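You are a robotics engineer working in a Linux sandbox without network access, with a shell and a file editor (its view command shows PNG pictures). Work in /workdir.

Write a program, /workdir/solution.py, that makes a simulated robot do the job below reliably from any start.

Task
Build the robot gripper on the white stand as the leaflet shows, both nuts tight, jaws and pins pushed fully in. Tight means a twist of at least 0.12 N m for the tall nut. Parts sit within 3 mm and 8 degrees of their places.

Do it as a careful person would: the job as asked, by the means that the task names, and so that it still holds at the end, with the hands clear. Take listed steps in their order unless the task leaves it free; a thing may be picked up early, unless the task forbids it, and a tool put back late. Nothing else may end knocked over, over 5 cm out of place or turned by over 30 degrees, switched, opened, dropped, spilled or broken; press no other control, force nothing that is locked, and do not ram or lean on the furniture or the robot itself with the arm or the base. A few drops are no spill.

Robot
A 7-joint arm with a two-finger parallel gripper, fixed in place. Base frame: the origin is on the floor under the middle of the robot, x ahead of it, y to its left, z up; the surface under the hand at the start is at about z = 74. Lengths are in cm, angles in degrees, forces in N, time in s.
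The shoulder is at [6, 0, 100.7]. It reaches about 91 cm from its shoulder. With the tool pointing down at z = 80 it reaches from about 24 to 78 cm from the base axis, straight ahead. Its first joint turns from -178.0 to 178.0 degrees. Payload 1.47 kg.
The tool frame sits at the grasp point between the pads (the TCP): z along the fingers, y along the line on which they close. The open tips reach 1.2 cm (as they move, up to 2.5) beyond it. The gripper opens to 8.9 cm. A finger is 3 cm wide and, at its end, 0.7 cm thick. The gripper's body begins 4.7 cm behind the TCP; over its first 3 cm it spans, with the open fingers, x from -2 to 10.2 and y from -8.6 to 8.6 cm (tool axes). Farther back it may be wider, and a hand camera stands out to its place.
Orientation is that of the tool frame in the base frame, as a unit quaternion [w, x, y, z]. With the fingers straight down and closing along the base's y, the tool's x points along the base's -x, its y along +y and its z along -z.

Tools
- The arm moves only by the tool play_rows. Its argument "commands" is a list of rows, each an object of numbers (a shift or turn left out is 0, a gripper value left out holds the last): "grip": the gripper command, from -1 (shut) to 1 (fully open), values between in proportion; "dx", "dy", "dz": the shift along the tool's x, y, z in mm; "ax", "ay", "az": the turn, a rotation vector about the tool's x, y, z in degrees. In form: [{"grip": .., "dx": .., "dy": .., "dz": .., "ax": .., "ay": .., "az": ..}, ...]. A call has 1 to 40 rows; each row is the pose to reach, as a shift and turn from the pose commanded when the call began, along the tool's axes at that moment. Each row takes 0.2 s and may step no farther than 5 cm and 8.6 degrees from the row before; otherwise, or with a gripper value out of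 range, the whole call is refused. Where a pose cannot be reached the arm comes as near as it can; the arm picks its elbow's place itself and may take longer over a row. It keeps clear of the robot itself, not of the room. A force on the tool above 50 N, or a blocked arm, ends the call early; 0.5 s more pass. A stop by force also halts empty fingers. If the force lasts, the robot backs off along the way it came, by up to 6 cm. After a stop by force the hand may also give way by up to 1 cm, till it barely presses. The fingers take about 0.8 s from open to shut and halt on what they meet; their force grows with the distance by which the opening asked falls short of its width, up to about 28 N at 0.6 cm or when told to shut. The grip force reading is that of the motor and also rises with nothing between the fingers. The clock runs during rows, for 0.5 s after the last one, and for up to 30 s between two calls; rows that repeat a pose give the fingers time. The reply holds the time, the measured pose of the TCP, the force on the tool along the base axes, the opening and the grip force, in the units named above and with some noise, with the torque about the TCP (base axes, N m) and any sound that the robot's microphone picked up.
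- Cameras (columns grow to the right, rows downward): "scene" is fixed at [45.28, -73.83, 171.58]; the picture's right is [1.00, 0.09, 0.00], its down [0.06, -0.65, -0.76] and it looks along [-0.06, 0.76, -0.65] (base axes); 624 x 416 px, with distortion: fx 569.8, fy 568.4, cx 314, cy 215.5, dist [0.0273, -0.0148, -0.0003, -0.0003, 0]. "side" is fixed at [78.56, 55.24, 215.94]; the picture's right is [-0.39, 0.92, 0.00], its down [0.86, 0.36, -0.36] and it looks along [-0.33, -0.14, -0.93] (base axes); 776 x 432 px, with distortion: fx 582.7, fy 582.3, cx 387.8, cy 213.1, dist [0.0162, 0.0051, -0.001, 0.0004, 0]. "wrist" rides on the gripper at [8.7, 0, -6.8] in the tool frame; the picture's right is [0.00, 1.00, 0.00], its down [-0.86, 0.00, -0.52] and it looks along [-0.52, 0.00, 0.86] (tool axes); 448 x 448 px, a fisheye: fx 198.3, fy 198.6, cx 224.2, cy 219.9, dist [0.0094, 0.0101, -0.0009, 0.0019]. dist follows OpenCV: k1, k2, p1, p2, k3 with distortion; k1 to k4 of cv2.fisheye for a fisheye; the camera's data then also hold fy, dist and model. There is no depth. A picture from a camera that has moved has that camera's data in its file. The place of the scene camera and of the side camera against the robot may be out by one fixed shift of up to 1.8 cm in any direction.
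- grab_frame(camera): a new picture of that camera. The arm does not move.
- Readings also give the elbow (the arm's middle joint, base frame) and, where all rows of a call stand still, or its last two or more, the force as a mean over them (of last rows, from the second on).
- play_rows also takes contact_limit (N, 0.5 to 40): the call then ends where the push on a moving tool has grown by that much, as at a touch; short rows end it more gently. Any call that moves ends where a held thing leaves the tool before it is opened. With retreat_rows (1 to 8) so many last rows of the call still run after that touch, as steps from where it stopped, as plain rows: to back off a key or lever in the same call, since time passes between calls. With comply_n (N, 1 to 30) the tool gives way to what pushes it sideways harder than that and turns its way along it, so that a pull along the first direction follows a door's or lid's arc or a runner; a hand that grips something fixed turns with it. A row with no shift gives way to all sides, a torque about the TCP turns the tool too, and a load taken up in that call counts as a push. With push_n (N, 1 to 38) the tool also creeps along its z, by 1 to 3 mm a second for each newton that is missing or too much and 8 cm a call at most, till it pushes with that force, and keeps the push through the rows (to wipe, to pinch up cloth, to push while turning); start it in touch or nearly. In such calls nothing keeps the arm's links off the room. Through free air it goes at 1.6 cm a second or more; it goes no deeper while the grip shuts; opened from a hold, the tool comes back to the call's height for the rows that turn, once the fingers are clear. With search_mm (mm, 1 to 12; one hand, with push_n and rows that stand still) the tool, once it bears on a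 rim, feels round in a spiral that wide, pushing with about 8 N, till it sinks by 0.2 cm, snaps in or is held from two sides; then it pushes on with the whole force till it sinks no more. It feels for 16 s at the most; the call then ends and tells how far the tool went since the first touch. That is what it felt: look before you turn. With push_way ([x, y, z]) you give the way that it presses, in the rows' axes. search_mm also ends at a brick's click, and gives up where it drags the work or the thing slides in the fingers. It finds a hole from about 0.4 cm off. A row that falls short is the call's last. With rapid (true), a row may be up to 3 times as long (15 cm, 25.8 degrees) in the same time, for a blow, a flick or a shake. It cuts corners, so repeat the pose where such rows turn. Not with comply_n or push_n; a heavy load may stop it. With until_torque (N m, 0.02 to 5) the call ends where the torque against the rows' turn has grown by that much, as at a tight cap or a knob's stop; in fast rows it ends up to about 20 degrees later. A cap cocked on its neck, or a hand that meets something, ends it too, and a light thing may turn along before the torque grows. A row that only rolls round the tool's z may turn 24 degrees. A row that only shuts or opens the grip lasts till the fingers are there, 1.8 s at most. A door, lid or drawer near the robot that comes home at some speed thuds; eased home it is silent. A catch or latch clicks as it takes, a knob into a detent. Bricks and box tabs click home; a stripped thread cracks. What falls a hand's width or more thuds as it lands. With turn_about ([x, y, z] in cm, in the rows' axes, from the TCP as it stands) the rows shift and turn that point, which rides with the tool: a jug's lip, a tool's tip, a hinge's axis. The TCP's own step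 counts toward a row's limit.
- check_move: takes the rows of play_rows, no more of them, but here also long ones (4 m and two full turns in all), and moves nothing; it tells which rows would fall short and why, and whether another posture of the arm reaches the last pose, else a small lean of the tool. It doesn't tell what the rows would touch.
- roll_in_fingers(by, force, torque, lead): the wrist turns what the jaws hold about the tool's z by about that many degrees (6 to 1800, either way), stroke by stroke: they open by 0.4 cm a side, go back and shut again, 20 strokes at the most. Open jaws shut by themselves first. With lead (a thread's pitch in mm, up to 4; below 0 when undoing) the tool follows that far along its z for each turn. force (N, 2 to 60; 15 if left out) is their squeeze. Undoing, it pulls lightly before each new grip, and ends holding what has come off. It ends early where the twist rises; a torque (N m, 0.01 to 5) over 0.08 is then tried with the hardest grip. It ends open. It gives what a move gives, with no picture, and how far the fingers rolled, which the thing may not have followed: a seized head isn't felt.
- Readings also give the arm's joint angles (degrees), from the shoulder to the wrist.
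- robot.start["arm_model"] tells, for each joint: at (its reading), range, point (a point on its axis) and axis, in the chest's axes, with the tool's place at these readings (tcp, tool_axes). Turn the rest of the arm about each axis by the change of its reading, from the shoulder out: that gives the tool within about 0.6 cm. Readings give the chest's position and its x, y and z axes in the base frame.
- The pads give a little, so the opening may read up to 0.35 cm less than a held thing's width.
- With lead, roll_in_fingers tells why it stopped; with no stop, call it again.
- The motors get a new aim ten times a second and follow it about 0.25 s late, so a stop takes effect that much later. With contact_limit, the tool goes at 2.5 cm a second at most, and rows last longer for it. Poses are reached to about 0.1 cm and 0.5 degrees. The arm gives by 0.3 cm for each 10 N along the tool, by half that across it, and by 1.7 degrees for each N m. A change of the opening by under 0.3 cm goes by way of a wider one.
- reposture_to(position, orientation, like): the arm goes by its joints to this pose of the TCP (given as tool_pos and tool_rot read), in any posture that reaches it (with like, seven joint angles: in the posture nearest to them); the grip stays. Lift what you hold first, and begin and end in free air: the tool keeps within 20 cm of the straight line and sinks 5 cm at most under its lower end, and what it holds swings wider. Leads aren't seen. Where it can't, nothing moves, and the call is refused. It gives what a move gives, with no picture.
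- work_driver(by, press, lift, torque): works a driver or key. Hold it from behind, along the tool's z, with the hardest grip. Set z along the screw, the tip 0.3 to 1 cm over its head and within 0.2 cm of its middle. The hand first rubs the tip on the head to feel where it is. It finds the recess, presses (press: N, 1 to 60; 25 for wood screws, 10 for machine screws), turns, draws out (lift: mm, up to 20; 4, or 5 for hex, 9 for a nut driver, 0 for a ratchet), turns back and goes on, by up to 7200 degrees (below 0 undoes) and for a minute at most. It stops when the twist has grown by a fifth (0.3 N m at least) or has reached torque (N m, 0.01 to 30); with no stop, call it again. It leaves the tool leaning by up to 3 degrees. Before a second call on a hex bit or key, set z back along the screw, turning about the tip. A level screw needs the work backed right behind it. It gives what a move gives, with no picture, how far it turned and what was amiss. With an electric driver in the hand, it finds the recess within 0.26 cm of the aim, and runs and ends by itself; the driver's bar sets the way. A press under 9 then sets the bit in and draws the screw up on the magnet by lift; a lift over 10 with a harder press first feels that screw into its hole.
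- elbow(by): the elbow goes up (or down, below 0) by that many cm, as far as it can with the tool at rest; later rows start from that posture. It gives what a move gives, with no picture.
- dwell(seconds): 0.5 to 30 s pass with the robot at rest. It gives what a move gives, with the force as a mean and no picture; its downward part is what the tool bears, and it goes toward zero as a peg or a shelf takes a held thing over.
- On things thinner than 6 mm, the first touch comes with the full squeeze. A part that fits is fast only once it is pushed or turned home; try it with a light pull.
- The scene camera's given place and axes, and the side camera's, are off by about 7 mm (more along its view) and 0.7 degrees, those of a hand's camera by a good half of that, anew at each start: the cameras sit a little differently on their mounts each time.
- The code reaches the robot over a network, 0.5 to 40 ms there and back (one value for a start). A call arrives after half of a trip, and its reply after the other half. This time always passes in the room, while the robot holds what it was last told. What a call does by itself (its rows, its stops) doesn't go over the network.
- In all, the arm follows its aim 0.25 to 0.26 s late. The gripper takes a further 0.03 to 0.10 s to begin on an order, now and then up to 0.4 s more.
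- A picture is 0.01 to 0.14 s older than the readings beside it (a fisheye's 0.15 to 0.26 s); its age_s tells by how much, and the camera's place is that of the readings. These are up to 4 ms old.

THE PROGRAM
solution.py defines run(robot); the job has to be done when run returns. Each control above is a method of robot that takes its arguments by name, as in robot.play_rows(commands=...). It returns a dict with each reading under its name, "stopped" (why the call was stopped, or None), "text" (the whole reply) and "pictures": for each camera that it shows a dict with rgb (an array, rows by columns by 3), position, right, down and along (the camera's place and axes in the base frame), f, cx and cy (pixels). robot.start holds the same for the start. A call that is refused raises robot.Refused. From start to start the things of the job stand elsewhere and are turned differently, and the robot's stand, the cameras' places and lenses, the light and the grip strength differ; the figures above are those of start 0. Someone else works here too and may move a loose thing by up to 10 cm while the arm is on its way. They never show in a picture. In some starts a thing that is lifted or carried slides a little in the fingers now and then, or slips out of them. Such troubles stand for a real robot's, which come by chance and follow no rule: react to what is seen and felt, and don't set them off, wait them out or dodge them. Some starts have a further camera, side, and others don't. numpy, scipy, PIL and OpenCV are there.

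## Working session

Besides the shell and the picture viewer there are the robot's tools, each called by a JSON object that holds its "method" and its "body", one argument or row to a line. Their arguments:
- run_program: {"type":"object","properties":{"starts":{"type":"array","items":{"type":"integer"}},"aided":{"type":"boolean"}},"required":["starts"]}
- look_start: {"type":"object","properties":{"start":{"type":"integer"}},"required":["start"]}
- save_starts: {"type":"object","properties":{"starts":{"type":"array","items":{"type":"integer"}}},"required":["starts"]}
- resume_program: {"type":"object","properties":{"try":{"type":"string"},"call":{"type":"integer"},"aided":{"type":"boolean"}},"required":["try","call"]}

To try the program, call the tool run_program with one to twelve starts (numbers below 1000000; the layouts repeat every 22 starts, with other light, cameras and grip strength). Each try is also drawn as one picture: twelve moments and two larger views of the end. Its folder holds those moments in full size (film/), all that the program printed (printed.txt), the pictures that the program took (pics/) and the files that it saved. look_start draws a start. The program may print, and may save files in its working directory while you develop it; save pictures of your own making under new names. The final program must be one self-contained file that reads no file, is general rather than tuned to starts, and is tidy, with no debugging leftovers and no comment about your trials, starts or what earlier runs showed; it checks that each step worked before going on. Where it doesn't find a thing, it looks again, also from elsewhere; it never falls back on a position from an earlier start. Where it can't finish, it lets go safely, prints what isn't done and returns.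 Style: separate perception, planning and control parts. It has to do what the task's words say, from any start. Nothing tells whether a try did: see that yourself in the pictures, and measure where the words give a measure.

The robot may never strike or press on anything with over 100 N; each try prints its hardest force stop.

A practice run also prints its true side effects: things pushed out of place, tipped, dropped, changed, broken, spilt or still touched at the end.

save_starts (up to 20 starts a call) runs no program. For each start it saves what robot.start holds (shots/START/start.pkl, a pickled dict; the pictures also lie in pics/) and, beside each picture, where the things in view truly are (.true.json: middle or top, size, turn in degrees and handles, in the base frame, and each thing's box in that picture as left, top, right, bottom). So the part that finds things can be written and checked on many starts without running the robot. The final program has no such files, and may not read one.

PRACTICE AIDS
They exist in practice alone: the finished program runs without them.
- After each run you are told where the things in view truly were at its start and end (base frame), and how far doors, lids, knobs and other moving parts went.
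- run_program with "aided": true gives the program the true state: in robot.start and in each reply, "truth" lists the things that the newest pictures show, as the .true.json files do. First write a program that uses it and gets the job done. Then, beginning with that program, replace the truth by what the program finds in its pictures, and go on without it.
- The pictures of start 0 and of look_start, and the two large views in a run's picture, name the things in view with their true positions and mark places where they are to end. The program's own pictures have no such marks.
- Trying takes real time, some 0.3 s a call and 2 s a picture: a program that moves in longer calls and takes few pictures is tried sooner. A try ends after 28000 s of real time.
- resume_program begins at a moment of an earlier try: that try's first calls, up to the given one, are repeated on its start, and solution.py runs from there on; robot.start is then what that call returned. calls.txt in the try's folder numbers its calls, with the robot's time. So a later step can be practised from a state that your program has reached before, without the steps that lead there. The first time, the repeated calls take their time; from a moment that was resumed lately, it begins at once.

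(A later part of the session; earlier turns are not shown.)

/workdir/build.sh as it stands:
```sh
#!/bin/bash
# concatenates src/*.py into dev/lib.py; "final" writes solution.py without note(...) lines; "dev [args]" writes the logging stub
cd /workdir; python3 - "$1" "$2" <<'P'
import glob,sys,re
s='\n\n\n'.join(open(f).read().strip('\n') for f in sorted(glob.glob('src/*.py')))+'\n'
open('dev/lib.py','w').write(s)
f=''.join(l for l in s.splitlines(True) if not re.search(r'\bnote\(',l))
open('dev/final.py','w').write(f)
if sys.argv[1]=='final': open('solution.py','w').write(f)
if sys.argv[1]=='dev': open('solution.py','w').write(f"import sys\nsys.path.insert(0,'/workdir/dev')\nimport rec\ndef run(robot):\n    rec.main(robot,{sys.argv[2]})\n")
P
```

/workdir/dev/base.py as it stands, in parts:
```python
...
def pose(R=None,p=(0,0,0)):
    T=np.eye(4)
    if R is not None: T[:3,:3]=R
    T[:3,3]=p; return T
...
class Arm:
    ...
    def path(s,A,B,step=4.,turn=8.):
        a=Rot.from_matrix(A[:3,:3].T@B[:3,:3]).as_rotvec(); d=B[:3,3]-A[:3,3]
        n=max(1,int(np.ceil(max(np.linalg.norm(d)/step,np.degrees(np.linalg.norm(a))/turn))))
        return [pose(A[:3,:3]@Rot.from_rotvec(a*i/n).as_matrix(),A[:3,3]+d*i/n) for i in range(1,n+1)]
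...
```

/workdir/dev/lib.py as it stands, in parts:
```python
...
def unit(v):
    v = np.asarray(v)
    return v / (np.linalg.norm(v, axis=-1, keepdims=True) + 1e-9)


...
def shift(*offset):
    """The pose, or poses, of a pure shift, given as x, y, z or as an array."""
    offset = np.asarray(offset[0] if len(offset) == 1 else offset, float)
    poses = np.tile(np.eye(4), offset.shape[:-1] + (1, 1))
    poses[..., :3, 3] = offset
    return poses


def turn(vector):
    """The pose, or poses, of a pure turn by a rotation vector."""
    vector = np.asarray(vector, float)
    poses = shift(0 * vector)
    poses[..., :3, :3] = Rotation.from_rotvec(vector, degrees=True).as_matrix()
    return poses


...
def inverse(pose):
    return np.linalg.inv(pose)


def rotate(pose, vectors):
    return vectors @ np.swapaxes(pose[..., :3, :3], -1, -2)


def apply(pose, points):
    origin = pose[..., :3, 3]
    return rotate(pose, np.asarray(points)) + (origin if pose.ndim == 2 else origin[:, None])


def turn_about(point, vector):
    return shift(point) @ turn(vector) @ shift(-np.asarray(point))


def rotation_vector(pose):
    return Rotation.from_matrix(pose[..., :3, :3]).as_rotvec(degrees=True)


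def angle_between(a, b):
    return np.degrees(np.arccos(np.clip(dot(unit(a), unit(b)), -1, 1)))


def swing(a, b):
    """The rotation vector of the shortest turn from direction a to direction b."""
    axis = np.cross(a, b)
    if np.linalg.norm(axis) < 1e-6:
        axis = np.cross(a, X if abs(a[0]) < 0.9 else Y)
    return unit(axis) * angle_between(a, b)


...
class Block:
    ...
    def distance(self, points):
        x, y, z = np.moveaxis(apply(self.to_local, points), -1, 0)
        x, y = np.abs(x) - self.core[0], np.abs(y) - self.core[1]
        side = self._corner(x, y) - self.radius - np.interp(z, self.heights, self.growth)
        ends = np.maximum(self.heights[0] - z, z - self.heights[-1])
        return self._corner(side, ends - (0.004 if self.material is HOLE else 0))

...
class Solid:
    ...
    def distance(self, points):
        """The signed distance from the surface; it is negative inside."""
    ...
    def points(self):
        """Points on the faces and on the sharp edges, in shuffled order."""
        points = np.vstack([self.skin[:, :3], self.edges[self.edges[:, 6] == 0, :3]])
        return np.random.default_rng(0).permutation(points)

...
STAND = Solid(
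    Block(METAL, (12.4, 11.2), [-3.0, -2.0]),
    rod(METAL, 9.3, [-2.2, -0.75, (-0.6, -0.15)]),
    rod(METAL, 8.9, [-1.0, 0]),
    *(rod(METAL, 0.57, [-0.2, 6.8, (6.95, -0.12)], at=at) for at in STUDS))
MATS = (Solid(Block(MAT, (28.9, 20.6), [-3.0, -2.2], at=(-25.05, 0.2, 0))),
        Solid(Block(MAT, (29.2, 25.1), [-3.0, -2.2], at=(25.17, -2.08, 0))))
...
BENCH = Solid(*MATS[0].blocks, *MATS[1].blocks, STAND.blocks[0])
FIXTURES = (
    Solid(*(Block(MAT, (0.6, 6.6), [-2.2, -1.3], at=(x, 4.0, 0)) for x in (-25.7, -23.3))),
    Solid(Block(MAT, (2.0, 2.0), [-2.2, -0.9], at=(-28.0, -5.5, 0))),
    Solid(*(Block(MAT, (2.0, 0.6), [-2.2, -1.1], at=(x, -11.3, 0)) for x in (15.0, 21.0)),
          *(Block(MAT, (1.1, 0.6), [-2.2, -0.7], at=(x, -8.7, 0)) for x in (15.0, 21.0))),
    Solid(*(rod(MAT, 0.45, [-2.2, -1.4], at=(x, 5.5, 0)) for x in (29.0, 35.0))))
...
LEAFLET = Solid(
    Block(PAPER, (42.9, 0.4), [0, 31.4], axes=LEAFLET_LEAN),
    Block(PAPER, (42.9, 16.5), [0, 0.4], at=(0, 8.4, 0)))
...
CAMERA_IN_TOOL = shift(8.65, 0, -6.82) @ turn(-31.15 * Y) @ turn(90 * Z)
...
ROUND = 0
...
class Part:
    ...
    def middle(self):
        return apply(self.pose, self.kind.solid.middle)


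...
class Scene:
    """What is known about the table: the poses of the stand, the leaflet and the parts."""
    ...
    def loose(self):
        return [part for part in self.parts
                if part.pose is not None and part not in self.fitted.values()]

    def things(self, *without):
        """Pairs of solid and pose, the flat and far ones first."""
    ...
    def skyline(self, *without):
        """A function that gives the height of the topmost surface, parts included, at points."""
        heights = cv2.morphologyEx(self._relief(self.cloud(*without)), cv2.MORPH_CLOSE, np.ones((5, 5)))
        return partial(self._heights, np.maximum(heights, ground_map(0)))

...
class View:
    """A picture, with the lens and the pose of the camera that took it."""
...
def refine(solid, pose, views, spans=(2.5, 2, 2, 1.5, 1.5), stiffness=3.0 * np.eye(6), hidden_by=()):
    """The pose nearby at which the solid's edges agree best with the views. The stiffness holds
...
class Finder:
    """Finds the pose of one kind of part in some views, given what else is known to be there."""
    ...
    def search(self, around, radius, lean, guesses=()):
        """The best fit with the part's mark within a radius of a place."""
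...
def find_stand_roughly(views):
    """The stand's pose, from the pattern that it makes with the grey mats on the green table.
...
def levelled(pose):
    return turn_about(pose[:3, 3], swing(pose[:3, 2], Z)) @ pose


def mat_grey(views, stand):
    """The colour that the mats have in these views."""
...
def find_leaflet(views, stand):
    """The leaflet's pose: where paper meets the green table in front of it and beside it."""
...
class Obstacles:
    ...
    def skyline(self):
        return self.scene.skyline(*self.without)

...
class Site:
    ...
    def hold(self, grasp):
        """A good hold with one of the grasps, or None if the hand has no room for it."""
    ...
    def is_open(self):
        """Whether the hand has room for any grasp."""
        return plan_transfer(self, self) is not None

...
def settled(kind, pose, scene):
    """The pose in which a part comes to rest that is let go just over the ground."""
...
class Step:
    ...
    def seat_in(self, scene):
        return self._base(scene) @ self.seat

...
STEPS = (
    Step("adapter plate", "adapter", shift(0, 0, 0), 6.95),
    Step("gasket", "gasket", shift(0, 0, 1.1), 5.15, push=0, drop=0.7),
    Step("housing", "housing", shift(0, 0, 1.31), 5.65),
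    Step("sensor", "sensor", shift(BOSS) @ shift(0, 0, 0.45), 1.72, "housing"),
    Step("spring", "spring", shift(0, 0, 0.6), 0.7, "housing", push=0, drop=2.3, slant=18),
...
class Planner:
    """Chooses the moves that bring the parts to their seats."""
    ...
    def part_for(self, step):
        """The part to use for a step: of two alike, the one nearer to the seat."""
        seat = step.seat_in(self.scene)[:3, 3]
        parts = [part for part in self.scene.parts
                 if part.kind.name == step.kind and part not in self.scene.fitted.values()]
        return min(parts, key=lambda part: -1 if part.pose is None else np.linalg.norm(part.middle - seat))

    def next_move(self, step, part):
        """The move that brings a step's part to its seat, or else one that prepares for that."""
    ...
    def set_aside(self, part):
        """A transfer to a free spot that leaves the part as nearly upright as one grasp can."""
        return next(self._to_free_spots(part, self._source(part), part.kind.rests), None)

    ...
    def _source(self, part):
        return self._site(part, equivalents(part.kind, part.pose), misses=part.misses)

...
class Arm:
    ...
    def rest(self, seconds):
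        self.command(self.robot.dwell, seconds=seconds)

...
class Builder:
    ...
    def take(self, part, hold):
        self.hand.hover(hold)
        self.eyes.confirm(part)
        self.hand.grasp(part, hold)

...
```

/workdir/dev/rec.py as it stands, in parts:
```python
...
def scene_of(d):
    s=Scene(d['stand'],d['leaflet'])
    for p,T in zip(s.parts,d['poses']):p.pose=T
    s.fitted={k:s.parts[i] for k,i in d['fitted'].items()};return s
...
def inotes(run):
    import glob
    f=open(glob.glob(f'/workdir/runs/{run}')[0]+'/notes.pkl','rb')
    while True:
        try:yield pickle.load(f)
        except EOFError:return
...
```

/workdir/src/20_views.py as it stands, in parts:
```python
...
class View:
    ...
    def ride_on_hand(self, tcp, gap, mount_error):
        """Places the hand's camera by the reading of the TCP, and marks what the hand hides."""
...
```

```bash
cd /workdir; cat src/42_eyes.py src/41_hand.py; cat dev/rec.py
```

```text
class Eyes:
    """Takes the hand's camera about and keeps the scene up to date."""

    def __init__(self, hand):
        self.hand, self.arm, self.kinematics, self.scene = hand, hand.arm, hand.kinematics, hand.scene
        self.ruled_out = {kind: [] for kind in KINDS.values()}      # places of false sightings

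    def look_from(self, poses):
        views = []
        for pose in poses:
            try:
                self.hand.fly_to(pose, OPEN_GAP)
            except Mishap as mishap:
                note("noview", str(mishap))
                if self.arm.reading["stopped"]:
                    raise
                continue
            views.append(self.arm.picture())
        if len(views) < 2:
            raise Mishap("the place is out of the camera's reach")
        return views

    def look_at(self, point, **options):
        poses = viewpoints(self.kinematics, Obstacles(self.scene), point, **options)
        return self.look_from(poses[::-1] if self.arm.joints[6] > 0 else poses)

    def survey(self):
        """Measures the stand and the camera's mount, and finds the leaflet and the parts."""
        scene = self.scene
        wide = self.look_from(survey_poses(self.kinematics, scene.stand))
        bench = refine(BENCH, find_stand_roughly(wide)[0], wide, (8, 6, 5, 4, 3, 3))
        scene.stand, self.arm.grey = levelled(bench), mat_grey(wide, bench)
        for view in wide:
            view.grey = self.arm.grey
        scene.leaflet = find_leaflet(wide, scene.stand)
        close = [view for slant in (12, 46)
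                 for view in self.look_at(apply(scene.stand, 2 * Z), slant=slant, count=4, distance=19)]
        stand = refine(STAND, bench, close, (6, 5, 4, 4))
        (stand, *_), self.arm.camera_error = calibrate(
            [(STAND, stand), *((mat, bench) for mat in MATS)], wide + close, (6, 5, 4, 3, 3, 2, 2, 1.5, 1.5))
        scene.stand = shift(0, 0, 0.05) @ levelled(stand)
        scene.leaflet = find_leaflet(wide, scene.stand)
        fit = Finder(STAND_KIND, close, scene).evidence(stand)
        note("stand", fit.edges, fit.colour, fit.shown)
        if fit.edges < 0.25:
            raise Mishap("the stand does not show clearly")
        self.spot_missing(wide + close[4:])
        return True

    def spot_missing(self, views, parts=None):
        for part in parts or self.scene.parts:
            if part.pose is None and (fit := spot(part.kind, views, self.scene, self.ruled_out[part.kind])):
                part.pose = fit.pose
                note("spot", part.kind.name, fit.edges, fit.colour, things=[(part.kind.name, fit.pose)])

    def seek(self, part):
        """Looks for a missing part round its last known place, and then all over the table."""
        if part.last_seen is not None:
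            place, part.last_seen = np.r_[part.last_seen[:2], TABLE_Z + 1], None
            self.spot_missing(self.look_at(place, count=4, distance=25), [part])
        if part.pose is None:
            offset = shift(*CHANCE.uniform(-5, 5, 2), CHANCE.uniform(-3, 0))
            views = self.look_from(survey_poses(self.kinematics, self.scene.stand @ offset))
            note("resurvey", views=views)
            self.spot_missing(views)
            if part.pose is None:
                self.ruled_out[part.kind].clear()
                for other in self.scene.loose():
                    other.lose()
                self.spot_missing(views)
        if part.pose is None:
            raise Mishap(f"the {part.kind.name} is nowhere to be seen")

    def review(self, views, point, *trusted):
        """Follows up the loose parts round a point that are no longer where they were. Returns
        whether there were any."""
        moved = []
        for part in self.scene.loose():
            if part not in trusted and np.linalg.norm((part.middle - point)[:2]) < 16:
                if chosen := best_views(views, part.middle, 2):
                    finder = Finder(part.kind, chosen, self.scene, part)
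                    fit = finder.evidence(part.pose)
                    if fit.quality < 0.3: note("review", part.kind.name, fit.edges, fit.colour, fit.shown, things=[(part.kind.name, part.pose)])
                    if fit.shown > 0.6 and fit.quality < ABSENT_QUALITY:
                        moved.append(part)
        for part in moved:
            part.lose()
        if moved:
            self.spot_missing(views, moved)
        return bool(moved)

    def locate(self, part):
        """Measures a loose part's pose from near by. One that keeps showing unclearly, and is
        found nowhere else, is accepted in the end."""
        if part.pose is None:
            self.seek(part)
        kind, place = part.kind, apply(part.pose, part.kind.mark)
        try:
            views = self.look_at(part.middle, count=4 if part.doubts else 3)
        except Mishap:
            self.rule_out(part)
            raise
        self.review(views, place, part)
        finder = Finder(kind, views, self.scene, part)
        fit = finder.search(place, 0.5, usual_lean(kind), [part.pose])
        if fit.edges < SURE_EDGES * kind.crispness and fit.colour > -0.5:
            note("unsure", part.kind.name, fit.edges, fit.colour, things=[(part.kind.name, fit.pose)])
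            fit = finder.search(place, 1.3, 60, [fit.pose])
        note("locate", part.kind.name, fit.edges, fit.colour, *separation(fit.pose, part.pose), views=views, things=[(part.kind.name, fit.pose)])
        if fit.quality < LEAST_QUALITY or fit.edges < (LEAST_EDGES - 0.05 * part.doubts) * kind.crispness:
            part.doubts += fit.quality > LEAST_QUALITY
            self.rule_out(part)
            self.spot_missing(views, [part])
            raise Mishap(f"the {kind.name} is not where it was seen")
        part.pose = fit.pose
        self.ruled_out[kind].clear()

    def rule_out(self, part):
        """Takes a part's sighting for a false one, so that it is sought elsewhere."""
        self.ruled_out[part.kind].append(apply(part.pose, part.kind.mark))
        part.lose()

    def confirm(self, part):
        """Makes sure with one more picture that a part still lies where it was measured."""
        view = self.arm.picture()
        fit = Finder(part.kind, [view], self.scene, part).evidence(part.pose)
        note("before", fit.edges, fit.colour, fit.shown, views=[view], things=[(part.kind.name, part.pose)])
        least = (0.33 - 0.06 * part.doubts) * part.kind.crispness
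        if fit.shown > 0.5 and max(fit.edges, fit.quality) < least:
            part.doubts += fit.quality > ABSENT_QUALITY
            raise Mishap(f"the {part.kind.name} has been moved")

    def follow_held(self):
        """Looks whether the held part has slid in the fingers, and allows for that."""
        hand, view = self.hand, self.arm.picture()
        pose = slide_in_fingers(hand.held.kind, self.arm.measured @ hand.in_hand, view, self.scene)
        note("ready", self.arm.gap, views=[view], things=[(hand.held.kind.name, self.arm.measured @ hand.in_hand)])
        if pose is not None:
            note("slid", *separation(pose, self.arm.measured @ hand.in_hand), things=[(hand.held.kind.name, pose)])
            hand.in_hand = inverse(self.arm.measured) @ pose
        if hand.width - self.arm.gap > 0.4:
            raise Mishap("the part has slid too far in the fingers")

    def inspect(self, step, part):
        """Finds a part at its seat or on its way there; if it is not there, it counts as missing."""
        scene, solid = self.scene, part.kind.solid
        middle = apply(step.seat_in(scene), solid.middle)
        views = self.look_at(middle, slant=step.slant)
        part.pose = None
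        self.follow_fitted(views)
        finder, seat = Finder(part.kind, views, scene), step.seat_in(scene)
        guess = max(finder.fits(step.poses_on_way(scene)), key=lambda fit: fit.score).pose
        fit = max((finder.evidence(refine(solid, pose, views, hidden_by=finder.others))
                   for pose in (seat, guess)), key=lambda fit: fit.score)
        part.pose = fit.pose
        note("check", fit.edges, fit.colour, fit.shown, np.array(step.misfit(part, scene)), views=views, things=[(step.kind, fit.pose)])
        if presence(part.kind, fit) < ABSENT_QUALITY or fit.edges < ABSENT_EDGES:
            part.lose()
        self.review(views, middle, part)

    def follow_fitted(self, views):
        """Measures anew the fitted parts that can slide, and those on which others are to sit."""
        scene = self.scene
        needed = {step.support for step in STEPS if step.title not in scene.fitted}
        for step in STEPS:
            part = scene.fitted.get(step.title)
            if part and step.tail:
                self._follow_slide(step, views)
            elif part and step.title in needed and not step.support:
                pose = refine(part.kind.solid, part.pose, views, (2, 2, 1.5), LEVEL_ONLY, scene.things(part))
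                note("support", step.title, (inverse(part.pose) @ pose)[:3, 3], rotation_vector(inverse(part.pose) @ pose)[2], things=[(step.kind, pose)])
                part.pose = pose

    def _follow_slide(self, step, views):
        """Finds how far out a jaw or a pin stands, and moves what rides on it along."""
        scene = self.scene
        stack = [scene.fitted[title] for title in step.stack(scene)]
        inward = step.misfit(stack[0], scene)[0] - np.arange(-0.25, 2.0, 0.05)
        moves = shift(inward[:, None] * step.way_in(scene))
        merits = -0.03 * np.abs(inward)
        for part in stack:
            fits = Finder(part.kind, views, scene, *stack).fits(moves @ part.pose)
            merits += np.array([presence(part.kind, fit) for fit in fits]) / len(stack)
        step.slide(scene, inward[merits.argmax()])
        note("slide", step.title, step.misfit(stack[0], scene)[0], merits.max(), things=[(step.kind, stack[0].pose)])

    def audit(self):
        """A last look at the gripper. Steps whose parts are not in place count as not done."""
        scene = self.scene
        views = self.look_at(scene.fitted["jaw guide"].middle + 3 * Z, slant=45, count=4, distance=18)
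        self.follow_fitted(views)
        for step in STEPS:
            part = scene.fitted.get(step.title)
            if part and step.kind in ("pin", "pad"):
                fit = Finder(part.kind, views, scene, part).evidence(part.pose)
                note("audit", step.title, fit.edges, fit.colour, fit.shown, np.array(step.misfit(part, scene)), views=views[:4 * (step is STEPS[-1])], things=[(step.kind, part.pose)])
                if fit.quality < ABSENT_QUALITY:
                    for title in step.stack(scene):
                        scene.fitted.pop(title).lose()
        return True
class Hand:
    """Moves the hand among the things on the table, and takes and leaves parts."""

    def __init__(self, arm, kinematics, scene):
        self.arm, self.kinematics, self.scene = arm, kinematics, scene
        self.held = None          # the part between the fingers
        self.in_hand = None       # its pose in the tool frame
        self.width = None         # the opening at which it is held
        self.origin = None        # the hold with which it was taken

    def go(self, target, **options):
        if self.arm.move(target, **options):
            raise Mishap(self.arm.reading["stopped"])

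    def fly_to(self, target, gap=None, detour=True):
        """Goes up, over and down to a pose; a new opening is set before the way down."""
        arm, obstacles = self.arm, Obstacles(self.scene)
        points = self._points(arm.gap, arm.gap if gap is None else gap)
        height = flight_height(self.kinematics, obstacles, arm.pose, target, points)
        if height is None:
            if not detour:
                raise Mishap("there is no free way for the arm")
            self.fly_to(waiting_pose(self.scene.stand), detour=False)
            self.fly_to(target, gap, detour=False)
            return
        for height in height + np.array([0, 2, 5, 9]):
            joints, strain = self.kinematics.postures(raised(target, height))
            if np.isinf(strain):
                break
            over, posture = raised(target, height), joints
            if arm.pose[2, 3] < height - 0.1:
                self.go(raised(arm.pose, height))
            if joint_path_is_free(self.kinematics, obstacles, arm.joints, posture, points):
                break
        self._swing(over, posture)
        if gap is not None and abs(gap - arm.gap) > 0.1:
            arm.set_gap(gap)
        if over[2, 3] > target[2, 3] + 0.01:
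            self.go(target)

    def carry_to(self, target):
        """Brings the held part to a pose slowly and low, so that it cannot fall far."""
        arm = self.arm
        lifted = shift(CARRY_MARGIN * Z) @ arm.pose
        path = carrying_path(self.kinematics, self.scene, lifted, target, self._points(arm.gap))
        rows = list(line(arm.pose, lifted, 0.7, ROW_TURN))
        for pose in () if path is None else path:
            rows.extend(line(rows[-1], pose, 2.0, ROW_TURN))
        if arm.follow(rows):
            raise Mishap(arm.reading["stopped"])
        if path is not None and arm.is_at(path[-1]):
            self.go(target, step=1.5)
        else:
            note("nocarry", path is None, arm.joints)
            self.fly_to(target)

    def _points(self, *gaps):
        """Points of the hand at some openings, and of what it holds, in the tool frame."""
        points = [hand_points(gap, 3.0) for gap in set(map(round, gaps))]
        if self.held:
            points.append(apply(self.in_hand, self.held.kind.solid.points[:100]))
        return np.vstack(points)

    def _swing(self, target, posture):
        arm, kinematics = self.arm, self.kinematics
        stops = joint_stops(kinematics, arm.joints, posture, 6 if self.held else np.inf)
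        for pose, joints in zip([*kinematics.tool_poses(np.array(stops))[:-1], target], stops):
            if not arm.swing_to(pose, joints):
                note("straight", self.arm.joints, joints)
                rows = [arm.pose]
                for between in (*kinematics.tool_poses(np.linspace(arm.joints, joints, 6)[1:-1]), pose):
                    rows.extend(line(rows[-1], between, 3.0, ROW_TURN))
                if arm.follow(rows):
                    raise Mishap(arm.reading["stopped"])
        if np.linalg.norm(arm.reading["ft_force"]) > 10:
            self.go(shift(5 * Z) @ arm.pose)
        if not arm.is_at(target):
            raise Mishap("the arm does not reach its aim")

    def hover(self, hold):
        self.fly_to(hold.tool @ shift(-BACK_OFF * Z), hold.opening)

    def grasp(self, part, hold):
        """Comes along the fingers to a part and shuts them on it. At a thin part they go a little
        deeper, so that they brush along what it lies on."""
        arm = self.arm
        part.misses += (hold.tool,)
        thin = part.kind.solid.high[2] < 0.3
        arm.move(hold.tool @ shift(0.2 * thin * Z), step=0.5, contact_limit=5)
        if separation(arm.pose, hold.tool)[0] > 0.25:
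            note("met", separation(arm.pose, hold.tool)[0], arm.reading["ft_force"])
            self.go(hold.tool @ shift(-BACK_OFF * Z))
            raise Mishap("the fingers met something on their way to the part")
        arm.set_gap(0)
        note("shut", arm.gap, hold.width, (inverse(hold.tool) @ arm.measured)[:3, 3], arm.reading["ft_force"])
        if not -0.45 < arm.gap - hold.width < 0.15:
            self.release(hold.opening)
            raise Mishap("the fingers did not close on the part")
        self.held, self.width, self.origin = part, arm.gap, hold
        self.in_hand = inverse(hold.tool) @ hold.part
        self.in_hand[[0, 2], 3] = (inverse(arm.measured) @ hold.part)[[0, 2], 3]
        part.misses, part.doubts, arm.felt_slip = (), 0, False
        part.lose()

    def check_hold(self):
        """Feels whether the part is still between the fingers; if not, it counts as missing."""
        arm = self.arm
        arm.rest(1.0)
        if arm.felt_slip or arm.gap < 0.15:
            self.held.pose = arm.measured @ self.in_hand
            self.held.lose()
            self.held = None
            if arm.gap > 0.15:
                arm.set_gap(arm.gap + 0.6)

    def release(self, opening):
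        """Lets go and draws back along the fingers."""
        if self.held:
            self.held.pose, self.held = self.arm.measured @ self.in_hand, None
        if abs(opening - self.arm.gap) > 0.1:
            self.arm.set_gap(opening)
        self.go(self.arm.pose @ shift(-BACK_OFF * Z), step=1.2)

    def aim(self, hold):
        """The pose of the tool that brings the held part to where a hold has it."""
        return hold.part @ inverse(self.in_hand)

    def set_down(self, hold):
        """Carries the held part to a place on the table and leaves it there at the first touch."""
        part = self.held
        self.carry_to(shift(CARRY_MARGIN * Z) @ self.aim(hold))
        self.arm.move(shift(-0.3 * Z) @ self.aim(hold), step=0.25, contact_limit=2.5)
        self.release(hold.opening)
        part.pose = settled(part.kind, part.pose, self.scene)
"""development harness: logs notes/calls, saves builder state before each step"""
import os;os.environ['OPENBLAS_NUM_THREADS']='1'
import lib,pickle,time,resource,numpy as np,cv2,copy
np.set_printoptions(precision=2,suppress=True,linewidth=200)
from lib import *
NAME={'adapter plate':'adapter','flat gasket':'gasket','gripper housing':'housing','return spring':'spring','gripper piston':'piston','piston sensor':'sensor','jaw guide':'guide','base jaw':'jaw','gripper finger':'finger','locking pin':'pin','finger pad':'pad','tall nut':'nut'}
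def slim(v):
    d={k:x for k,x in v.__dict__.items() if k not in('tones','colour_bins','edge_distances')}
    for k in('rgb','usable'):d[k]=cv2.imencode('.png',d[k])[1]
    return d
def fat(d):
    v=View.__new__(View);v.__dict__.update(d)
    for k in('rgb','usable'):setattr(v,k,cv2.imdecode(d[k],-1))
    return v
def state(b):
    s=b.scene;return dict(stand=s.stand,leaflet=s.leaflet,poses=[p.pose for p in s.parts],fitted={k:s.parts.index(p) for k,p in s.fitted.items()},E=b.arm.camera_error,grey=b.arm.grey,pose=b.arm.pose)
def scene_of(d):
    s=Scene(d['stand'],d['leaflet'])
    for p,T in zip(s.parts,d['poses']):p.pose=T
    s.fitted={k:s.parts[i] for k,i in d['fitted'].items()};return s
def notes(run):
    import glob
    f=open(glob.glob(f'/workdir/runs/{run}')[0]+'/notes.pkl','rb');out=[]
    while True:
        try:out.append(pickle.load(f))
        except Exception:return out
def inotes(run):
    import glob
    f=open(glob.glob(f'/workdir/runs/{run}')[0]+'/notes.pkl','rb')
    while True:
        try:yield pickle.load(f)
        except EOFError:return
class Done(BaseException):pass
CAP=[3000]
class Rec:
    def __init__(s,r):s.r=r;s.start=r.start;s.Refused=r.Refused;s.n=0;s.clock=0;s.truth=r.start.get('truth');s.f=open('rec.txt','w')
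    def __getattr__(s,k):
        def call(**kw):
            if s.clock>CAP[0] or os.path.exists('/workdir/STOP'):raise Done
            a={x:(len(y) if x=='commands' else np.round(y,2).tolist() if isinstance(y,list) else y) for x,y in kw.items()}
            try:r=getattr(s.r,k)(**kw)
            except s.Refused as e:print('REFUSED',k,a,e,file=s.f,flush=True);raise
            s.n+=1;s.clock=r.get('clock',s.clock)
            if k=='grab_frame':s.truth=r.get('truth')
            print(s.n,k,a,'=>',r.get('stopped') or '',' | '.join(l for l in r['text'].split('\n') if not l.startswith(('chest','elbow','joints allow','truth')))[:900] if k!='grab_frame' else '',file=s.f,flush=True)
            return r
        return call
def main(robot,resume=None,first=0,last=99,cap=2800,hook=None):
    CAP[0]=cap
    R=Rec(robot);log=open('log.txt','w');nf=open('notes.pkl','wb');st=int(os.getcwd().split('start')[-1].split('_')[0]);B=[];cnt=[0]
    def note(tag,*a,views=None,things=(),builder=None,**kw):
        if builder:B.append(builder);return
        if tag=='STEP':kw['kin']=B[0].kinematics;a+=(resource.getrusage(0).ru_maxrss//1000,)
        t=' '.join(f'{x:.2f}' if isinstance(x,(float,np.floating)) else str(x).strip() for x in a)
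        for k,T in things:
            c=[x for x in R.truth or () if NAME.get(x['name'])==k];m=apply(T,KINDS[k].solid.middle)
            if c:
                x=min(c,key=lambda x:np.linalg.norm(x['centre']-m));t+=f" TRUE{x['centre']-m} tilt {x['tilt']}/{angle_between(T[:3,2],Z):.0f}"
        print(f'#{cnt[0]} c{R.n} t{R.clock:.0f} cpu{time.process_time():.0f}',tag,t,file=log,flush=True);cnt[0]+=1
        pickle.dump(dict(tag=tag,a=a,n=R.n,views=[slim(v) for v in views or ()],things=things,truth=R.truth,state=state(B[0]) if B else None,**kw),nf);nf.flush()
        if tag=='STEP' and a[0]>=last:raise Done
    lib.note=note;lib.print=lambda *a:None
    try:
        if resume:
            d=next(n for n in inotes(f'{resume}_start{st}') if n['tag']=='STEP' and n['a'][0]==first);R.n=d['n'];K=d['kin'];d=d['state']
            b=Builder(Arm(R),K,scene_of(d));b.arm.camera_error,b.arm.grey,b.arm.pose=d['E'],d['grey'],d['pose'];B.append(b);hook and hook(b);b.build();b.stand_clear()
        else:lib.run(R)
        B[0].arm.picture()
    except Done:pass
    except Exception:
        import traceback;print('CRASH',traceback.format_exc(),file=log,flush=True)
    note('END',[s.title for s in B[0].undone()][:2])
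```

```bash
cd /workdir/dev; cat > t9.py <<'E'
from rec import *
import json,glob,lib
lib.note=lambda *a,**k:None
def load(run,a,b):
    out=[]
    for f in sorted(glob.glob(f'/workdir/runs/{run}/pics/*_wrist.png'),key=lambda f:int(f.split('/')[-1].split('_')[0])):
        i=int(f.split('/')[-1].split('_')[0])
        if a<=i<=b:
            j=json.load(open(f[:-3]+'json'));j['rgb']=cv2.imread(f)[...,::-1].copy();out.append(View(j))
    return out
if __name__=='__main__':
    wide=load('030_start3015',1,37)
    bench=refine(BENCH, find_stand_roughly(wide)[0], wide, (8, 6, 5, 4, 3, 3));S=levelled(bench);g=mat_grey(wide,bench)
    for v in wide:v.grey=g
    L=find_leaflet(wide,S);print(S[:3,3],L[:3,3],rotation_vector(L))
    print('nut in leaflet',apply(inverse(L),np.array([66.8,-1.5,74.8])))
    sc=Scene(S,L);p=[p for p in sc.parts if p.kind.name=='nut'][0]
    vs=load('030_start3015',655,668)
    for v in vs:v.grey=g
    f=Finder(p.kind,vs,sc,p).search(np.array([66.8,-1.2,74.8]),1.3,60,[]);p.pose=f.pose;print(f.edges,p.middle,p.pose[:3,2])
    pickle.dump((S,L,p.pose),open('/tmp/c3015.pkl','wb'))
    K=next(n['kin'] for n in inotes('028_start23') if n['tag']=='STEP')
    P=Planner(K,sc);src=P._source(p)
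    for w in np.unique(src.widths):
        m=src.widths==w;print(w,np.isfinite(src.costs[m]).sum(),(src.grasp_costs+src.costs.min(1))[m].min())
    b=src.grasp_costs+src.costs.min(1);o=np.argsort(b)
    n=0
    for r,gi in enumerate(o):
        if np.isinf(b[gi]):break
        h=src.hold(gi)
        if h:
            n+=1
            if n<8:print(r,h.width,h.cost,h.tool[:3,2],h.tool[:3,0])
    print(n,r,src.is_open())
E
python3 t9.py; grep -n "def hand_boxes" -A22 ../src/*.py
```

```text
[47.    2.85 76.37] [67.86  2.02 73.37] [  0.     0.   -84.68]
nut in leaflet [ 3.41 -1.38  1.43]
0.33956075032906546 [67.06 -1.49 74.17] [-0.13  0.99  0.  ]
1.6 500 0.6170225503025151
2.6 190 3.3390565389848015
227 2.6 2.071462984361297 [ 0.26  0.03 -0.97] [-0.96 -0.13 -0.26]
234 2.6 1.4311861337776444 [ 0.26  0.03 -0.97] [-0.96 -0.13 -0.26]
258 2.6 0.9014657158502453 [ 0.26  0.03 -0.97] [-0.96 -0.13 -0.26]
259 2.6 1.1972384762563386 [ 0.26  0.03 -0.97] [-0.96 -0.13 -0.26]
272 2.6 1.8392973270674933 [ 0.26  0.03 -0.97] [-0.96 -0.13 -0.26]
273 2.6 0.9138465399748457 [ 0.26  0.03 -0.97] [-0.96 -0.13 -0.26]
281 2.6 0.8978271730878955 [ 0.26  0.03 -0.97] [-0.96 -0.13 -0.26]
33 456 True
../src/11_shapes.py:94:def hand_boxes(gap):
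../src/11_shapes.py-95-    """The robot's hand as boxes in the tool frame, each a low and a high corner. Only the half
../src/11_shapes.py-96-    at positive y is given, and the first box is the finger's plate."""
../src/11_shapes.py-97-    finger = [(1.6, 0.7, 0.0, 4.3), (1.3, 1.05, 0.5, 4.3), (1.1, 1.5, 1.0, 5.0),
../src/11_shapes.py-98-              (1.0, 2.4, 3.8, 6.0), (1.0, 3.4, 5.2, 7.5), (0.7, 4.2, 7.0, 10.5)]
../src/11_shapes.py-99-    tip = tip_reach(gap)
../src/11_shapes.py-100-    boxes = [((-half, gap / 2, tip - end), (half, gap / 2 + thickness, tip - begin))
../src/11_shapes.py-101-             for half, thickness, begin, end in finger]
../src/11_shapes.py-102-    palm, body = ((-2.1, 0, -8), (2.1, 5.4, -4.7)), ((-5.9, 0, -15), (3.8, 5.4, -7.7))
../src/11_shapes.py-103-    camera, stalk = ((7.3, 0, -10.4), (11.2, 1.7, -6)), ((3.8, 0, -13.5), (8, 0.7, -9))
../src/11_shapes.py-104-    wrist = ((-4.5, 0, -30), (4.5, 4.5, -15))
../src/11_shapes.py-105-    return np.array(boxes + [palm, body, camera, stalk, wrist], np.float32)
../src/11_shapes.py-106-
../src/11_shapes.py-107-
../src/11_shapes.py-108-def box_points(box, spacing):
../src/11_shapes.py-109-    """Points all through a box, its corners among them."""
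../src/11_shapes.py-110-    return lattice(*(np.linspace(a, b, 2 + int((b - a) / spacing)) for a, b in box.T)).reshape(-1, 3)
```

```bash
cd /workdir/dev; cat > t9b.py <<'E'
from rec import *
import lib
lib.note=lambda *a,**k:None
S,L,T=pickle.load(open('/tmp/c3015.pkl','rb'))
S=shift(0,.15,77-S[2,3])@S;L=shift(-.26,0,74-L[2,3])@L;T=shift(-.26,0,.63)@T
K=next(n['kin'] for n in inotes('028_start23') if n['tag']=='STEP')
def desc(m):
    t=m.transfer
    return f"{'' if m.final else '*'}{m.part.kind.name[:3]} c{t.cost:.1f} w{t.take.width:.1f} l{angle_between(t.take.tool[:3,2],-Z):.0f}/{angle_between(t.leave.tool[:3,2],-Z):.0f}"
for dx in (0,-.2,-.4,.3):
    sc=Scene(S,shift(dx,0,0)@L)
    for st in STEPS[:8]:
        p=next(p for p in sc.parts if p.kind.name==st.kind and p.pose is None);p.pose=st.seat_in(sc);sc.fitted[st.title]=p
    p=next(p for p in sc.parts if p.kind.name=='nut' and p.pose is None);p.pose=T
    j=next(p for p in sc.parts if p.kind.name=='jaw');j.pose=shift(59.4,-7.7,74)@turn(72*Z)
    P=Planner(K,sc);src=P._source(p)
    b=src.grasp_costs+src.costs.min(1);o=np.argsort(b);n=0
    for r,gi in enumerate(o):
        if np.isinf(b[gi]):break
        h=src.hold(gi)
        if h:
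            n+=1
            if n<3:print(r,h.width,h.cost,h.tool[:3,2],h.tool[:3,0])
    print(dx,n,r,src.is_open())
    t=time.time();m=P.next_move(STEPS[8],p);print(m and desc(m),time.time()-t)
E
python3 t9b.py
```

```text
231 2.6 2.0367428029010464 [ 0.26  0.03 -0.97] [-0.96 -0.13 -0.26]
240 2.6 1.398746891787567 [ 0.26  0.03 -0.97] [-0.96 -0.13 -0.26]
0 30 456 True
*nut c4.4 w2.6 l15/0 1.4876632690429688
231 2.6 2.0367428029010464 [ 0.26  0.03 -0.97] [-0.96 -0.13 -0.26]
240 2.6 1.398746891787567 [ 0.26  0.03 -0.97] [-0.96 -0.13 -0.26]
-0.2 28 456 True
*nut c4.4 w2.6 l15/0 1.4456384181976318
231 2.6 2.0367428029010464 [ 0.26  0.03 -0.97] [-0.96 -0.13 -0.26]
240 2.6 1.398746891787567 [ 0.26  0.03 -0.97] [-0.96 -0.13 -0.26]
-0.4 27 456 True
*nut c4.4 w2.6 l15/0 1.3741629123687744
231 2.6 2.0367428029010464 [ 0.26  0.03 -0.97] [-0.96 -0.13 -0.26]
240 2.6 1.398746891787567 [ 0.26  0.03 -0.97] [-0.96 -0.13 -0.26]
0.3 32 456 True
*nut c4.4 w2.6 l15/0 1.3881828784942627
```

```bash
cd /workdir; ./build.sh dev "cap=1000"; cat solution.py
```

```text
import sys
sys.path.insert(0,'/workdir/dev')
import rec
def run(robot):
    rec.main(robot,cap=1000)
```

{"method": "run_program", "body": {
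  "starts": [3015],
  "aided": true
}}

```text
start 3015: the program ran to its end; ended at 1019 s after 496 calls; force stops 0; side effects: none; picture: runs/031_start3015/film.png
truly, at the start (base frame, cm): adapter plate middle [50.0, 12.9, 75.5], turned -122.0 degrees; flat gasket middle [49.4, 27.6, 75.8], turned -95.0 degrees; gripper housing middle [33.5, 28.3, 76.0], turned 21.0 degrees; return spring middle [37.4, 14.0, 75.4], turned 61.0 degrees; gripper piston middle [30.9, 8.7, 75.7], turned -50.0 degrees; piston sensor middle [66.9, 35.9, 76.2], turned -94.0 degrees; jaw guide middle [43.1, -45.9, 75.0], turned -105.0 degrees; base jaw middle [59.4, -7.7, 76.0], turned 72.0 degrees; gripper finger middle [65.2, -31.9, 77.1], turned 1.0 degrees; locking pin middle [37.9, -20.7, 75.5], turned -150.0 degrees; finger pad middle [33.3, 3.4, 75.0], turned -76.0 degrees; base jaw middle [48.4, -28.2, 76.8], turned 73.0 degrees; gripper finger middle [53.2, -20.1, 77.9], turned 23.0 degrees; locking pin middle [61.9, 3.2, 74.7], turned 171.0 degrees; finger pad middle [61.7, -21.8, 75.0], turned 141.0 degrees; tall nut middle [55.0, 3.6, 75.3], turned -34.0 degrees
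truly, at the end (base frame, cm): adapter plate middle [47.0, 3.0, 77.5], turned -90.0 degrees; flat gasket middle [47.0, 3.0, 78.2], turned -90.0 degrees; gripper housing middle [47.0, 1.9, 80.1], turned -91.0 degrees; return spring middle [47.1, 3.0, 79.7], turned 12.0 degrees; gripper piston middle [47.0, 3.0, 82.2], turned -63.0 degrees; piston sensor middle [44.3, -0.6, 80.9], turned 150.0 degrees; jaw guide middle [47.0, 3.0, 82.9], turned 90.0 degrees; base jaw middle [64.8, 0.0, 76.0], turned 72.0 degrees; gripper finger middle [65.2, -31.9, 77.1], turned 1.0 degrees; locking pin middle [37.9, -20.7, 75.5], turned -150.0 degrees; finger pad middle [33.3, 3.4, 75.0], turned -76.0 degrees; base jaw middle [48.4, -28.2, 76.8], turned 73.0 degrees; gripper finger middle [53.2, -20.1, 77.9], turned 23.0 degrees; locking pin middle [61.9, 3.2, 74.7], turned 171.0 degrees; finger pad middle [61.7, -21.8, 75.0], turned 141.0 degrees; tall nut middle [44.0, 3.0, 83.9], turned -54.0 degrees
```

```bash
cd /workdir; ./build.sh final; cd dev; grep -n "def picture" -A16 ../src/40_arm.py; grep -n "class View" -A32 ../src/20_views.py; cat > t9c.py <<'E'
from t9 import *
n=next(n for n in inotes('031_start3015') if n['tag']=='STEP' and n['a'][0]==8)
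K,st=n['kin'],n['state'];pickle.dump((K,st),open('/tmp/s3015.pkl','wb'))
print(st['leaflet'][:3,3],rotation_vector(st['leaflet']),st['E'])
E
python3 t9c.py
```

```text
114:    def picture(self):
115-        """A view from the hand's camera, once the arm has come to rest."""
116-        self.rest(0.5)
117-        view = View(self.robot.grab_frame(camera="wrist")["pictures"]["wrist"])
118-        view.ride_on_hand(self.reading["tool_pos"], self.gap, self.camera_error)
119-        view.grey = self.grey
120-        return view
72:class View:
73-    """A picture, with the lens and the pose of the camera that took it."""
74-
75-    def __init__(self, picture):
76-        self.rgb = np.ascontiguousarray(picture["rgb"], np.uint8)
77-        u, _, v = np.linalg.svd(np.column_stack([picture[k] for k in ("right", "down", "along")]))
78-        self.given_pose = shift(picture["position"])
79-        self.given_pose[:3, :3] = u @ v
80-        self.pose = self.given_pose
81-        self.tool = None
82-        self.grey = None
83-        self.focal = np.array([picture["f"], picture.get("fy", picture["f"])])
84-        self.centre = np.array([picture["cx"], picture["cy"]])
85-        self.distortion = np.array(picture.get("dist", np.zeros(5)))
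86-        self.fisheye = picture.get("model") == "fisheye"
87-        self.usable = np.zeros(self.rgb.shape[:2], np.uint8)
88-        self.usable[2:-2, 2:-2] = 1
89-        if self.fisheye:
90-            size = np.array(self.usable.shape)
91-            offsets = lattice(*map(np.arange, size)) - size / 2
92-            self.usable[np.linalg.norm(offsets, axis=-1) > size.min() / 2 - 6] = 0
93-
94-    @property
95-    def eye(self):
96-        return self.pose[:3, 3]
97-
98-    def project(self, points):
99-        x, y, z = np.moveaxis((points - self.eye) @ self.pose[:3, :3], -1, 0)
100-        k = self.distortion
101-        if self.fisheye:
102-            r = np.hypot(x, y) + 1e-9
103-            t = np.arctan2(r, z)
104-            s = t * t
[67.84  2.03 74.  ] [ -0.     0.   -84.45] [[ 1.   -0.    0.    0.22]
 [ 0.    1.    0.    0.2 ]
 [-0.   -0.    1.    0.04]
 [ 0.    0.    0.    1.  ]]
```

```bash
cd /workdir/dev; grep -n "def ride_on_hand" -A22 ../src/20_views.py; cat > t9d.py <<'E'
from t9 import *
K,st=pickle.load(open('/tmp/s3015.pkl','rb'))
v=fat(next(n for n in inotes('031_start3015') if n['views'])['views'][0])
bias=(v.given_pose@inverse(CAMERA_IN_TOOL))[:3,3]-v.tool[:3,3];print(bias)
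def desc(m):
    t=m.transfer
    return f"{'' if m.final else '*'}{m.part.kind.name[:3]} c{t.cost:.1f} w{t.take.width:.1f} l{angle_between(t.take.tool[:3,2],-Z):.0f}/{angle_between(t.leave.tool[:3,2],-Z):.0f}"
sc=scene_of(st);P=Planner(K,sc);p=P.part_for(STEPS[8])
for q in sc.loose():
    if q.kind.name=='jaw' and q.middle[1]>-15:q.pose=shift(59.4,-7.7,74)@turn(72*Z)
    if q.kind.name=='pin' and q.middle[1]>-15:q.pose=shift(64.1,9.9,74.7)@turn(-64*Z)@shift(-q.middle)@q.pose
allv=load('030_start3015',582,800)
for v in allv:
    v.ride_on_hand((v.given_pose@inverse(CAMERA_IN_TOOL))[:3,3]-bias,8.9,st['E']);v.grey=st['grey']
print(len(allv))
for a in (-3,-9,-15):
    vs=allv[a:][:3]
    f=Finder(p.kind,vs,sc,p).search(np.array([66.8,-1.2,74.8]),1.3,60,[]);p.pose=f.pose;print(f.edges,p.middle,p.pose[:3,2])
    src=P._source(p)
    b=src.grasp_costs+src.costs.min(1);o=np.argsort(b);n=0
    for r,gi in enumerate(o):
        if np.isinf(b[gi]):break
        h=src.hold(gi)
        if h:
            n+=1
            if n<3:print(r,h.width,h.cost,h.tool[:3,2],h.tool[:3,0])
    print(n,r,src.is_open())
    t=time.time();m=P.next_move(STEPS[8],p);print(m and desc(m),time.time()-t)
pickle.dump((K,sc.stand,sc.leaflet,[q.pose for q in sc.parts]),open('/tmp/x3015.pkl','wb'))
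E
python3 t9d.py
```

```text
123:    def ride_on_hand(self, tcp, gap, mount_error):
124-        """Places the hand's camera by the reading of the TCP, and marks what the hand hides."""
125-        self.tool = self.given_pose @ inverse(CAMERA_IN_TOOL)
126-        self.tool[:3, 3] = tcp
127-        self.given_pose = self.tool @ CAMERA_IN_TOOL
128-        self.pose = self.given_pose @ mount_error
129-        free = np.ones_like(self.usable)
130-        for box, side in product(hand_boxes(gap)[:7], (1, -1)):
131-            self.paint(free, apply(self.tool, box_points(box, 1.5) * (1, side, 1)), 0)
132-        free[int(0.87 * len(free)):] = 0
133-        self.usable &= cv2.erode(free, np.ones((5, 5), np.uint8))
134-
135-    def expected_materials(self, scene, *without):
136-        """The material that each pixel would show if only the known things were there."""
137-        image = np.full(self.usable.shape, ROOM, np.uint8)
138-        self.paint(image, apply(scene.stand, TABLE_RIM), TABLE, convex=False)
139-        for solid, pose in scene.things(*without):
140-            for material, rings in solid.rings:
141-                if solid.reach > 12:
142-                    for ring in rings:
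143-                        self.paint(image, apply(pose, ring), material, convex=False)
144-                if solid.reach <= 12 or material == PAPER:
145-                    self.paint(image, apply(pose, np.vstack(rings)), material)
[0. 0. 0.]
49
0.5336749609930791 [66.89 -1.54 74.8 ] [ 0.07  1.   -0.  ]
0 413 False
None 0.3242349624633789
0.5321323689132088 [66.9  -1.48 74.79] [0.09 0.98 0.17]
0 475 False
None 0.3101656436920166
0.5085267259260117 [66.89 -1.53 74.8 ] [ 0.06  1.   -0.  ]
0 413 False
None 0.3241848945617676
```

```bash
cd /workdir/dev; cat > t10.py <<'E'
"""stress: a part has rolled or slid against something"""
from rec import *
import sys,glob
S={}
for d in sorted(glob.glob('/workdir/runs/015_start*')+glob.glob('/workdir/runs/017_start*')):
    r=d.split('/')[-1]
    if os.path.exists(f'/tmp/st_{r}.pkl'):S[r]=pickle.load(open(f'/tmp/st_{r}.pkl','rb'));continue
    S[r]={}
    for n in inotes(r):
        if n['tag']=='STEP':S[r].setdefault(n['a'][0],(n['kin'],n['state']))
    pickle.dump(S[r],open(f'/tmp/st_{r}.pkl','wb'))
def desc(m):
    t=m.transfer
    return f"{'' if m.final else '*'}{m.part.kind.name[:3]} c{t.cost:.1f} w{t.take.width:.1f} l{angle_between(t.take.tool[:3,2],-Z):.0f}/{angle_between(t.leave.tool[:3,2],-Z):.0f}"
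def play(K,sc,step,p):
    P=Planner(K,sc);out=[]
    for k in range(7):
        m=P.next_move(step,p)
        if m is None:return False,out+['NONE']
        out.append(desc(m))
        if m.final:return True,out
        m.part.pose=settled(m.part.kind,m.transfer.leave.part,sc)
    return False,out
def what(s):return 'leaflet' if s is LEAFLET else 'stand' if s is STAND else 'mat' if s in MATS else 'fixture' if s in FIXTURES else 'part'
if __name__=='__main__':
    rng=np.random.default_rng(int(sys.argv[1]));T0=time.time();cases=[];steps=list(map(int,sys.argv[3].split(',')))
    while time.time()-T0<float(sys.argv[2]):
        r=rng.choice(list(S));i=rng.choice(steps)
        if i not in S[r]:continue
        K,st=S[r][i];sc=scene_of(st);P=Planner(K,sc);step=STEPS[i];p=P.part_for(step);rest=p.kind.rests[rng.integers(len(p.kind.rests))]
        if p.kind.symmetry==ROUND and abs(rest[2])==1:continue
        xy=rng.uniform((-35,-15),(35,16)) if rng.random()<.5 else rng.uniform(-14,16,2)
        T=settled(p.kind,shift(apply(sc.stand,np.r_[xy,0.]))@turn(rng.uniform(0,360)*Z)@turn(swing(rest,Z))@shift(-p.kind.solid.middle),sc)
        pts=apply(T,p.kind.solid.points);z0=pts[:,2].min()
        if np.ptp(sc.skyline(p)(pts))>.05 or z0>75.2 or (sc.skyline(p)(pts)>z0+.1).any():continue
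        loc=p.kind.solid.points[pts[:,2]>z0+.25][:300];things=sc.things(p)
        def gap(T):
            q=apply(T,loc);m=q.mean(0)
            return min([(s.distance(apply(inverse(o),q)).min(),what(s)) for s,o in things if np.linalg.norm(apply(o,s.middle)-m)<s.reach+6]+[(3,'')])
        if gap(T)[0]<.1:continue
        d=unit(np.cross(T[:3,2],Z))*rng.choice([-1,1]) if p.kind.symmetry==ROUND else rotate(turn(rng.uniform(0,360)*Z),X)
        gone=0
        while gone<15 and (g:=gap(T))[0]>.04:T=shift(d*g[0])@T;gone+=g[0]
        if gone>=15:continue
        if rng.random()<.6:
            for _ in range(25):
                c=apply(T,p.kind.solid.middle);U=max((turn_about(c,a*Z)@T for a in(-3,3)),key=lambda U:gap(U)[0]);h=gap(U)[0]
                if h<gap(T)[0]+.002:break
                T=shift(d*(h-.03))@U
        if np.linalg.norm((T[:3,3]-K.shoulder)[:2])>77:continue
        p.pose=T;t=time.time();op=P._source(p).is_open()
        ok,out=(True,['open']) if op and P.set_aside(p) else play(K,sc,step,p)
        print('ok ' if ok else 'BAD',g[1],step.kind,r[-2:],rest.round(1),apply(inverse(sc.stand),T[:3,3])[:2].round(0),' | '.join(out),f'{time.time()-t:.0f}s',flush=True)
        if not ok:cases.append((r,i,T,g[1]));pickle.dump(cases,open(f'/tmp/cases_{sys.argv[1]}.pkl','wb'))
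E
python3 -c "import t10"; (python3 t10.py 1 300 3,4,5,7,8,13,14 > /tmp/a1.txt 2>&1 & python3 t10.py 2 300 9,10,11,12,15,16 > /tmp/a2.txt 2>&1; wait); for f in /tmp/a1.txt /tmp/a2.txt; do awk '{print $2,$1}' $f | sort | uniq -c; grep BAD $f | awk '{print $2,$3}' | sort | uniq -c; done; tail -3 /tmp/a1.txt
```

```text
     31 fixture ok
      3 leaflet BAD
     48 leaflet ok
     11 mat BAD
     68 mat ok
     66 part ok
     13 stand BAD
     69 stand ok
      2 leaflet pin
      1 leaflet sensor
     11 mat pin
      4 stand nut
      9 stand pin
     28 fixture ok
     14 leaflet BAD
     18 leaflet ok
     33 mat ok
     12 part ok
      1 stand BAD
     29 stand ok
      7 leaflet finger
      3 leaflet jaw
      4 leaflet pad
      1 stand finger
ok  part piston 25 [ 0.9  0.  -0.4] [ 27. -10.] open 1s
ok  part piston 39 [ 0.9  0.  -0.4] [-6.  9.] open 1s
BAD mat pin 24 [1. 0. 0.] [10. 10.] NONE 0s
```

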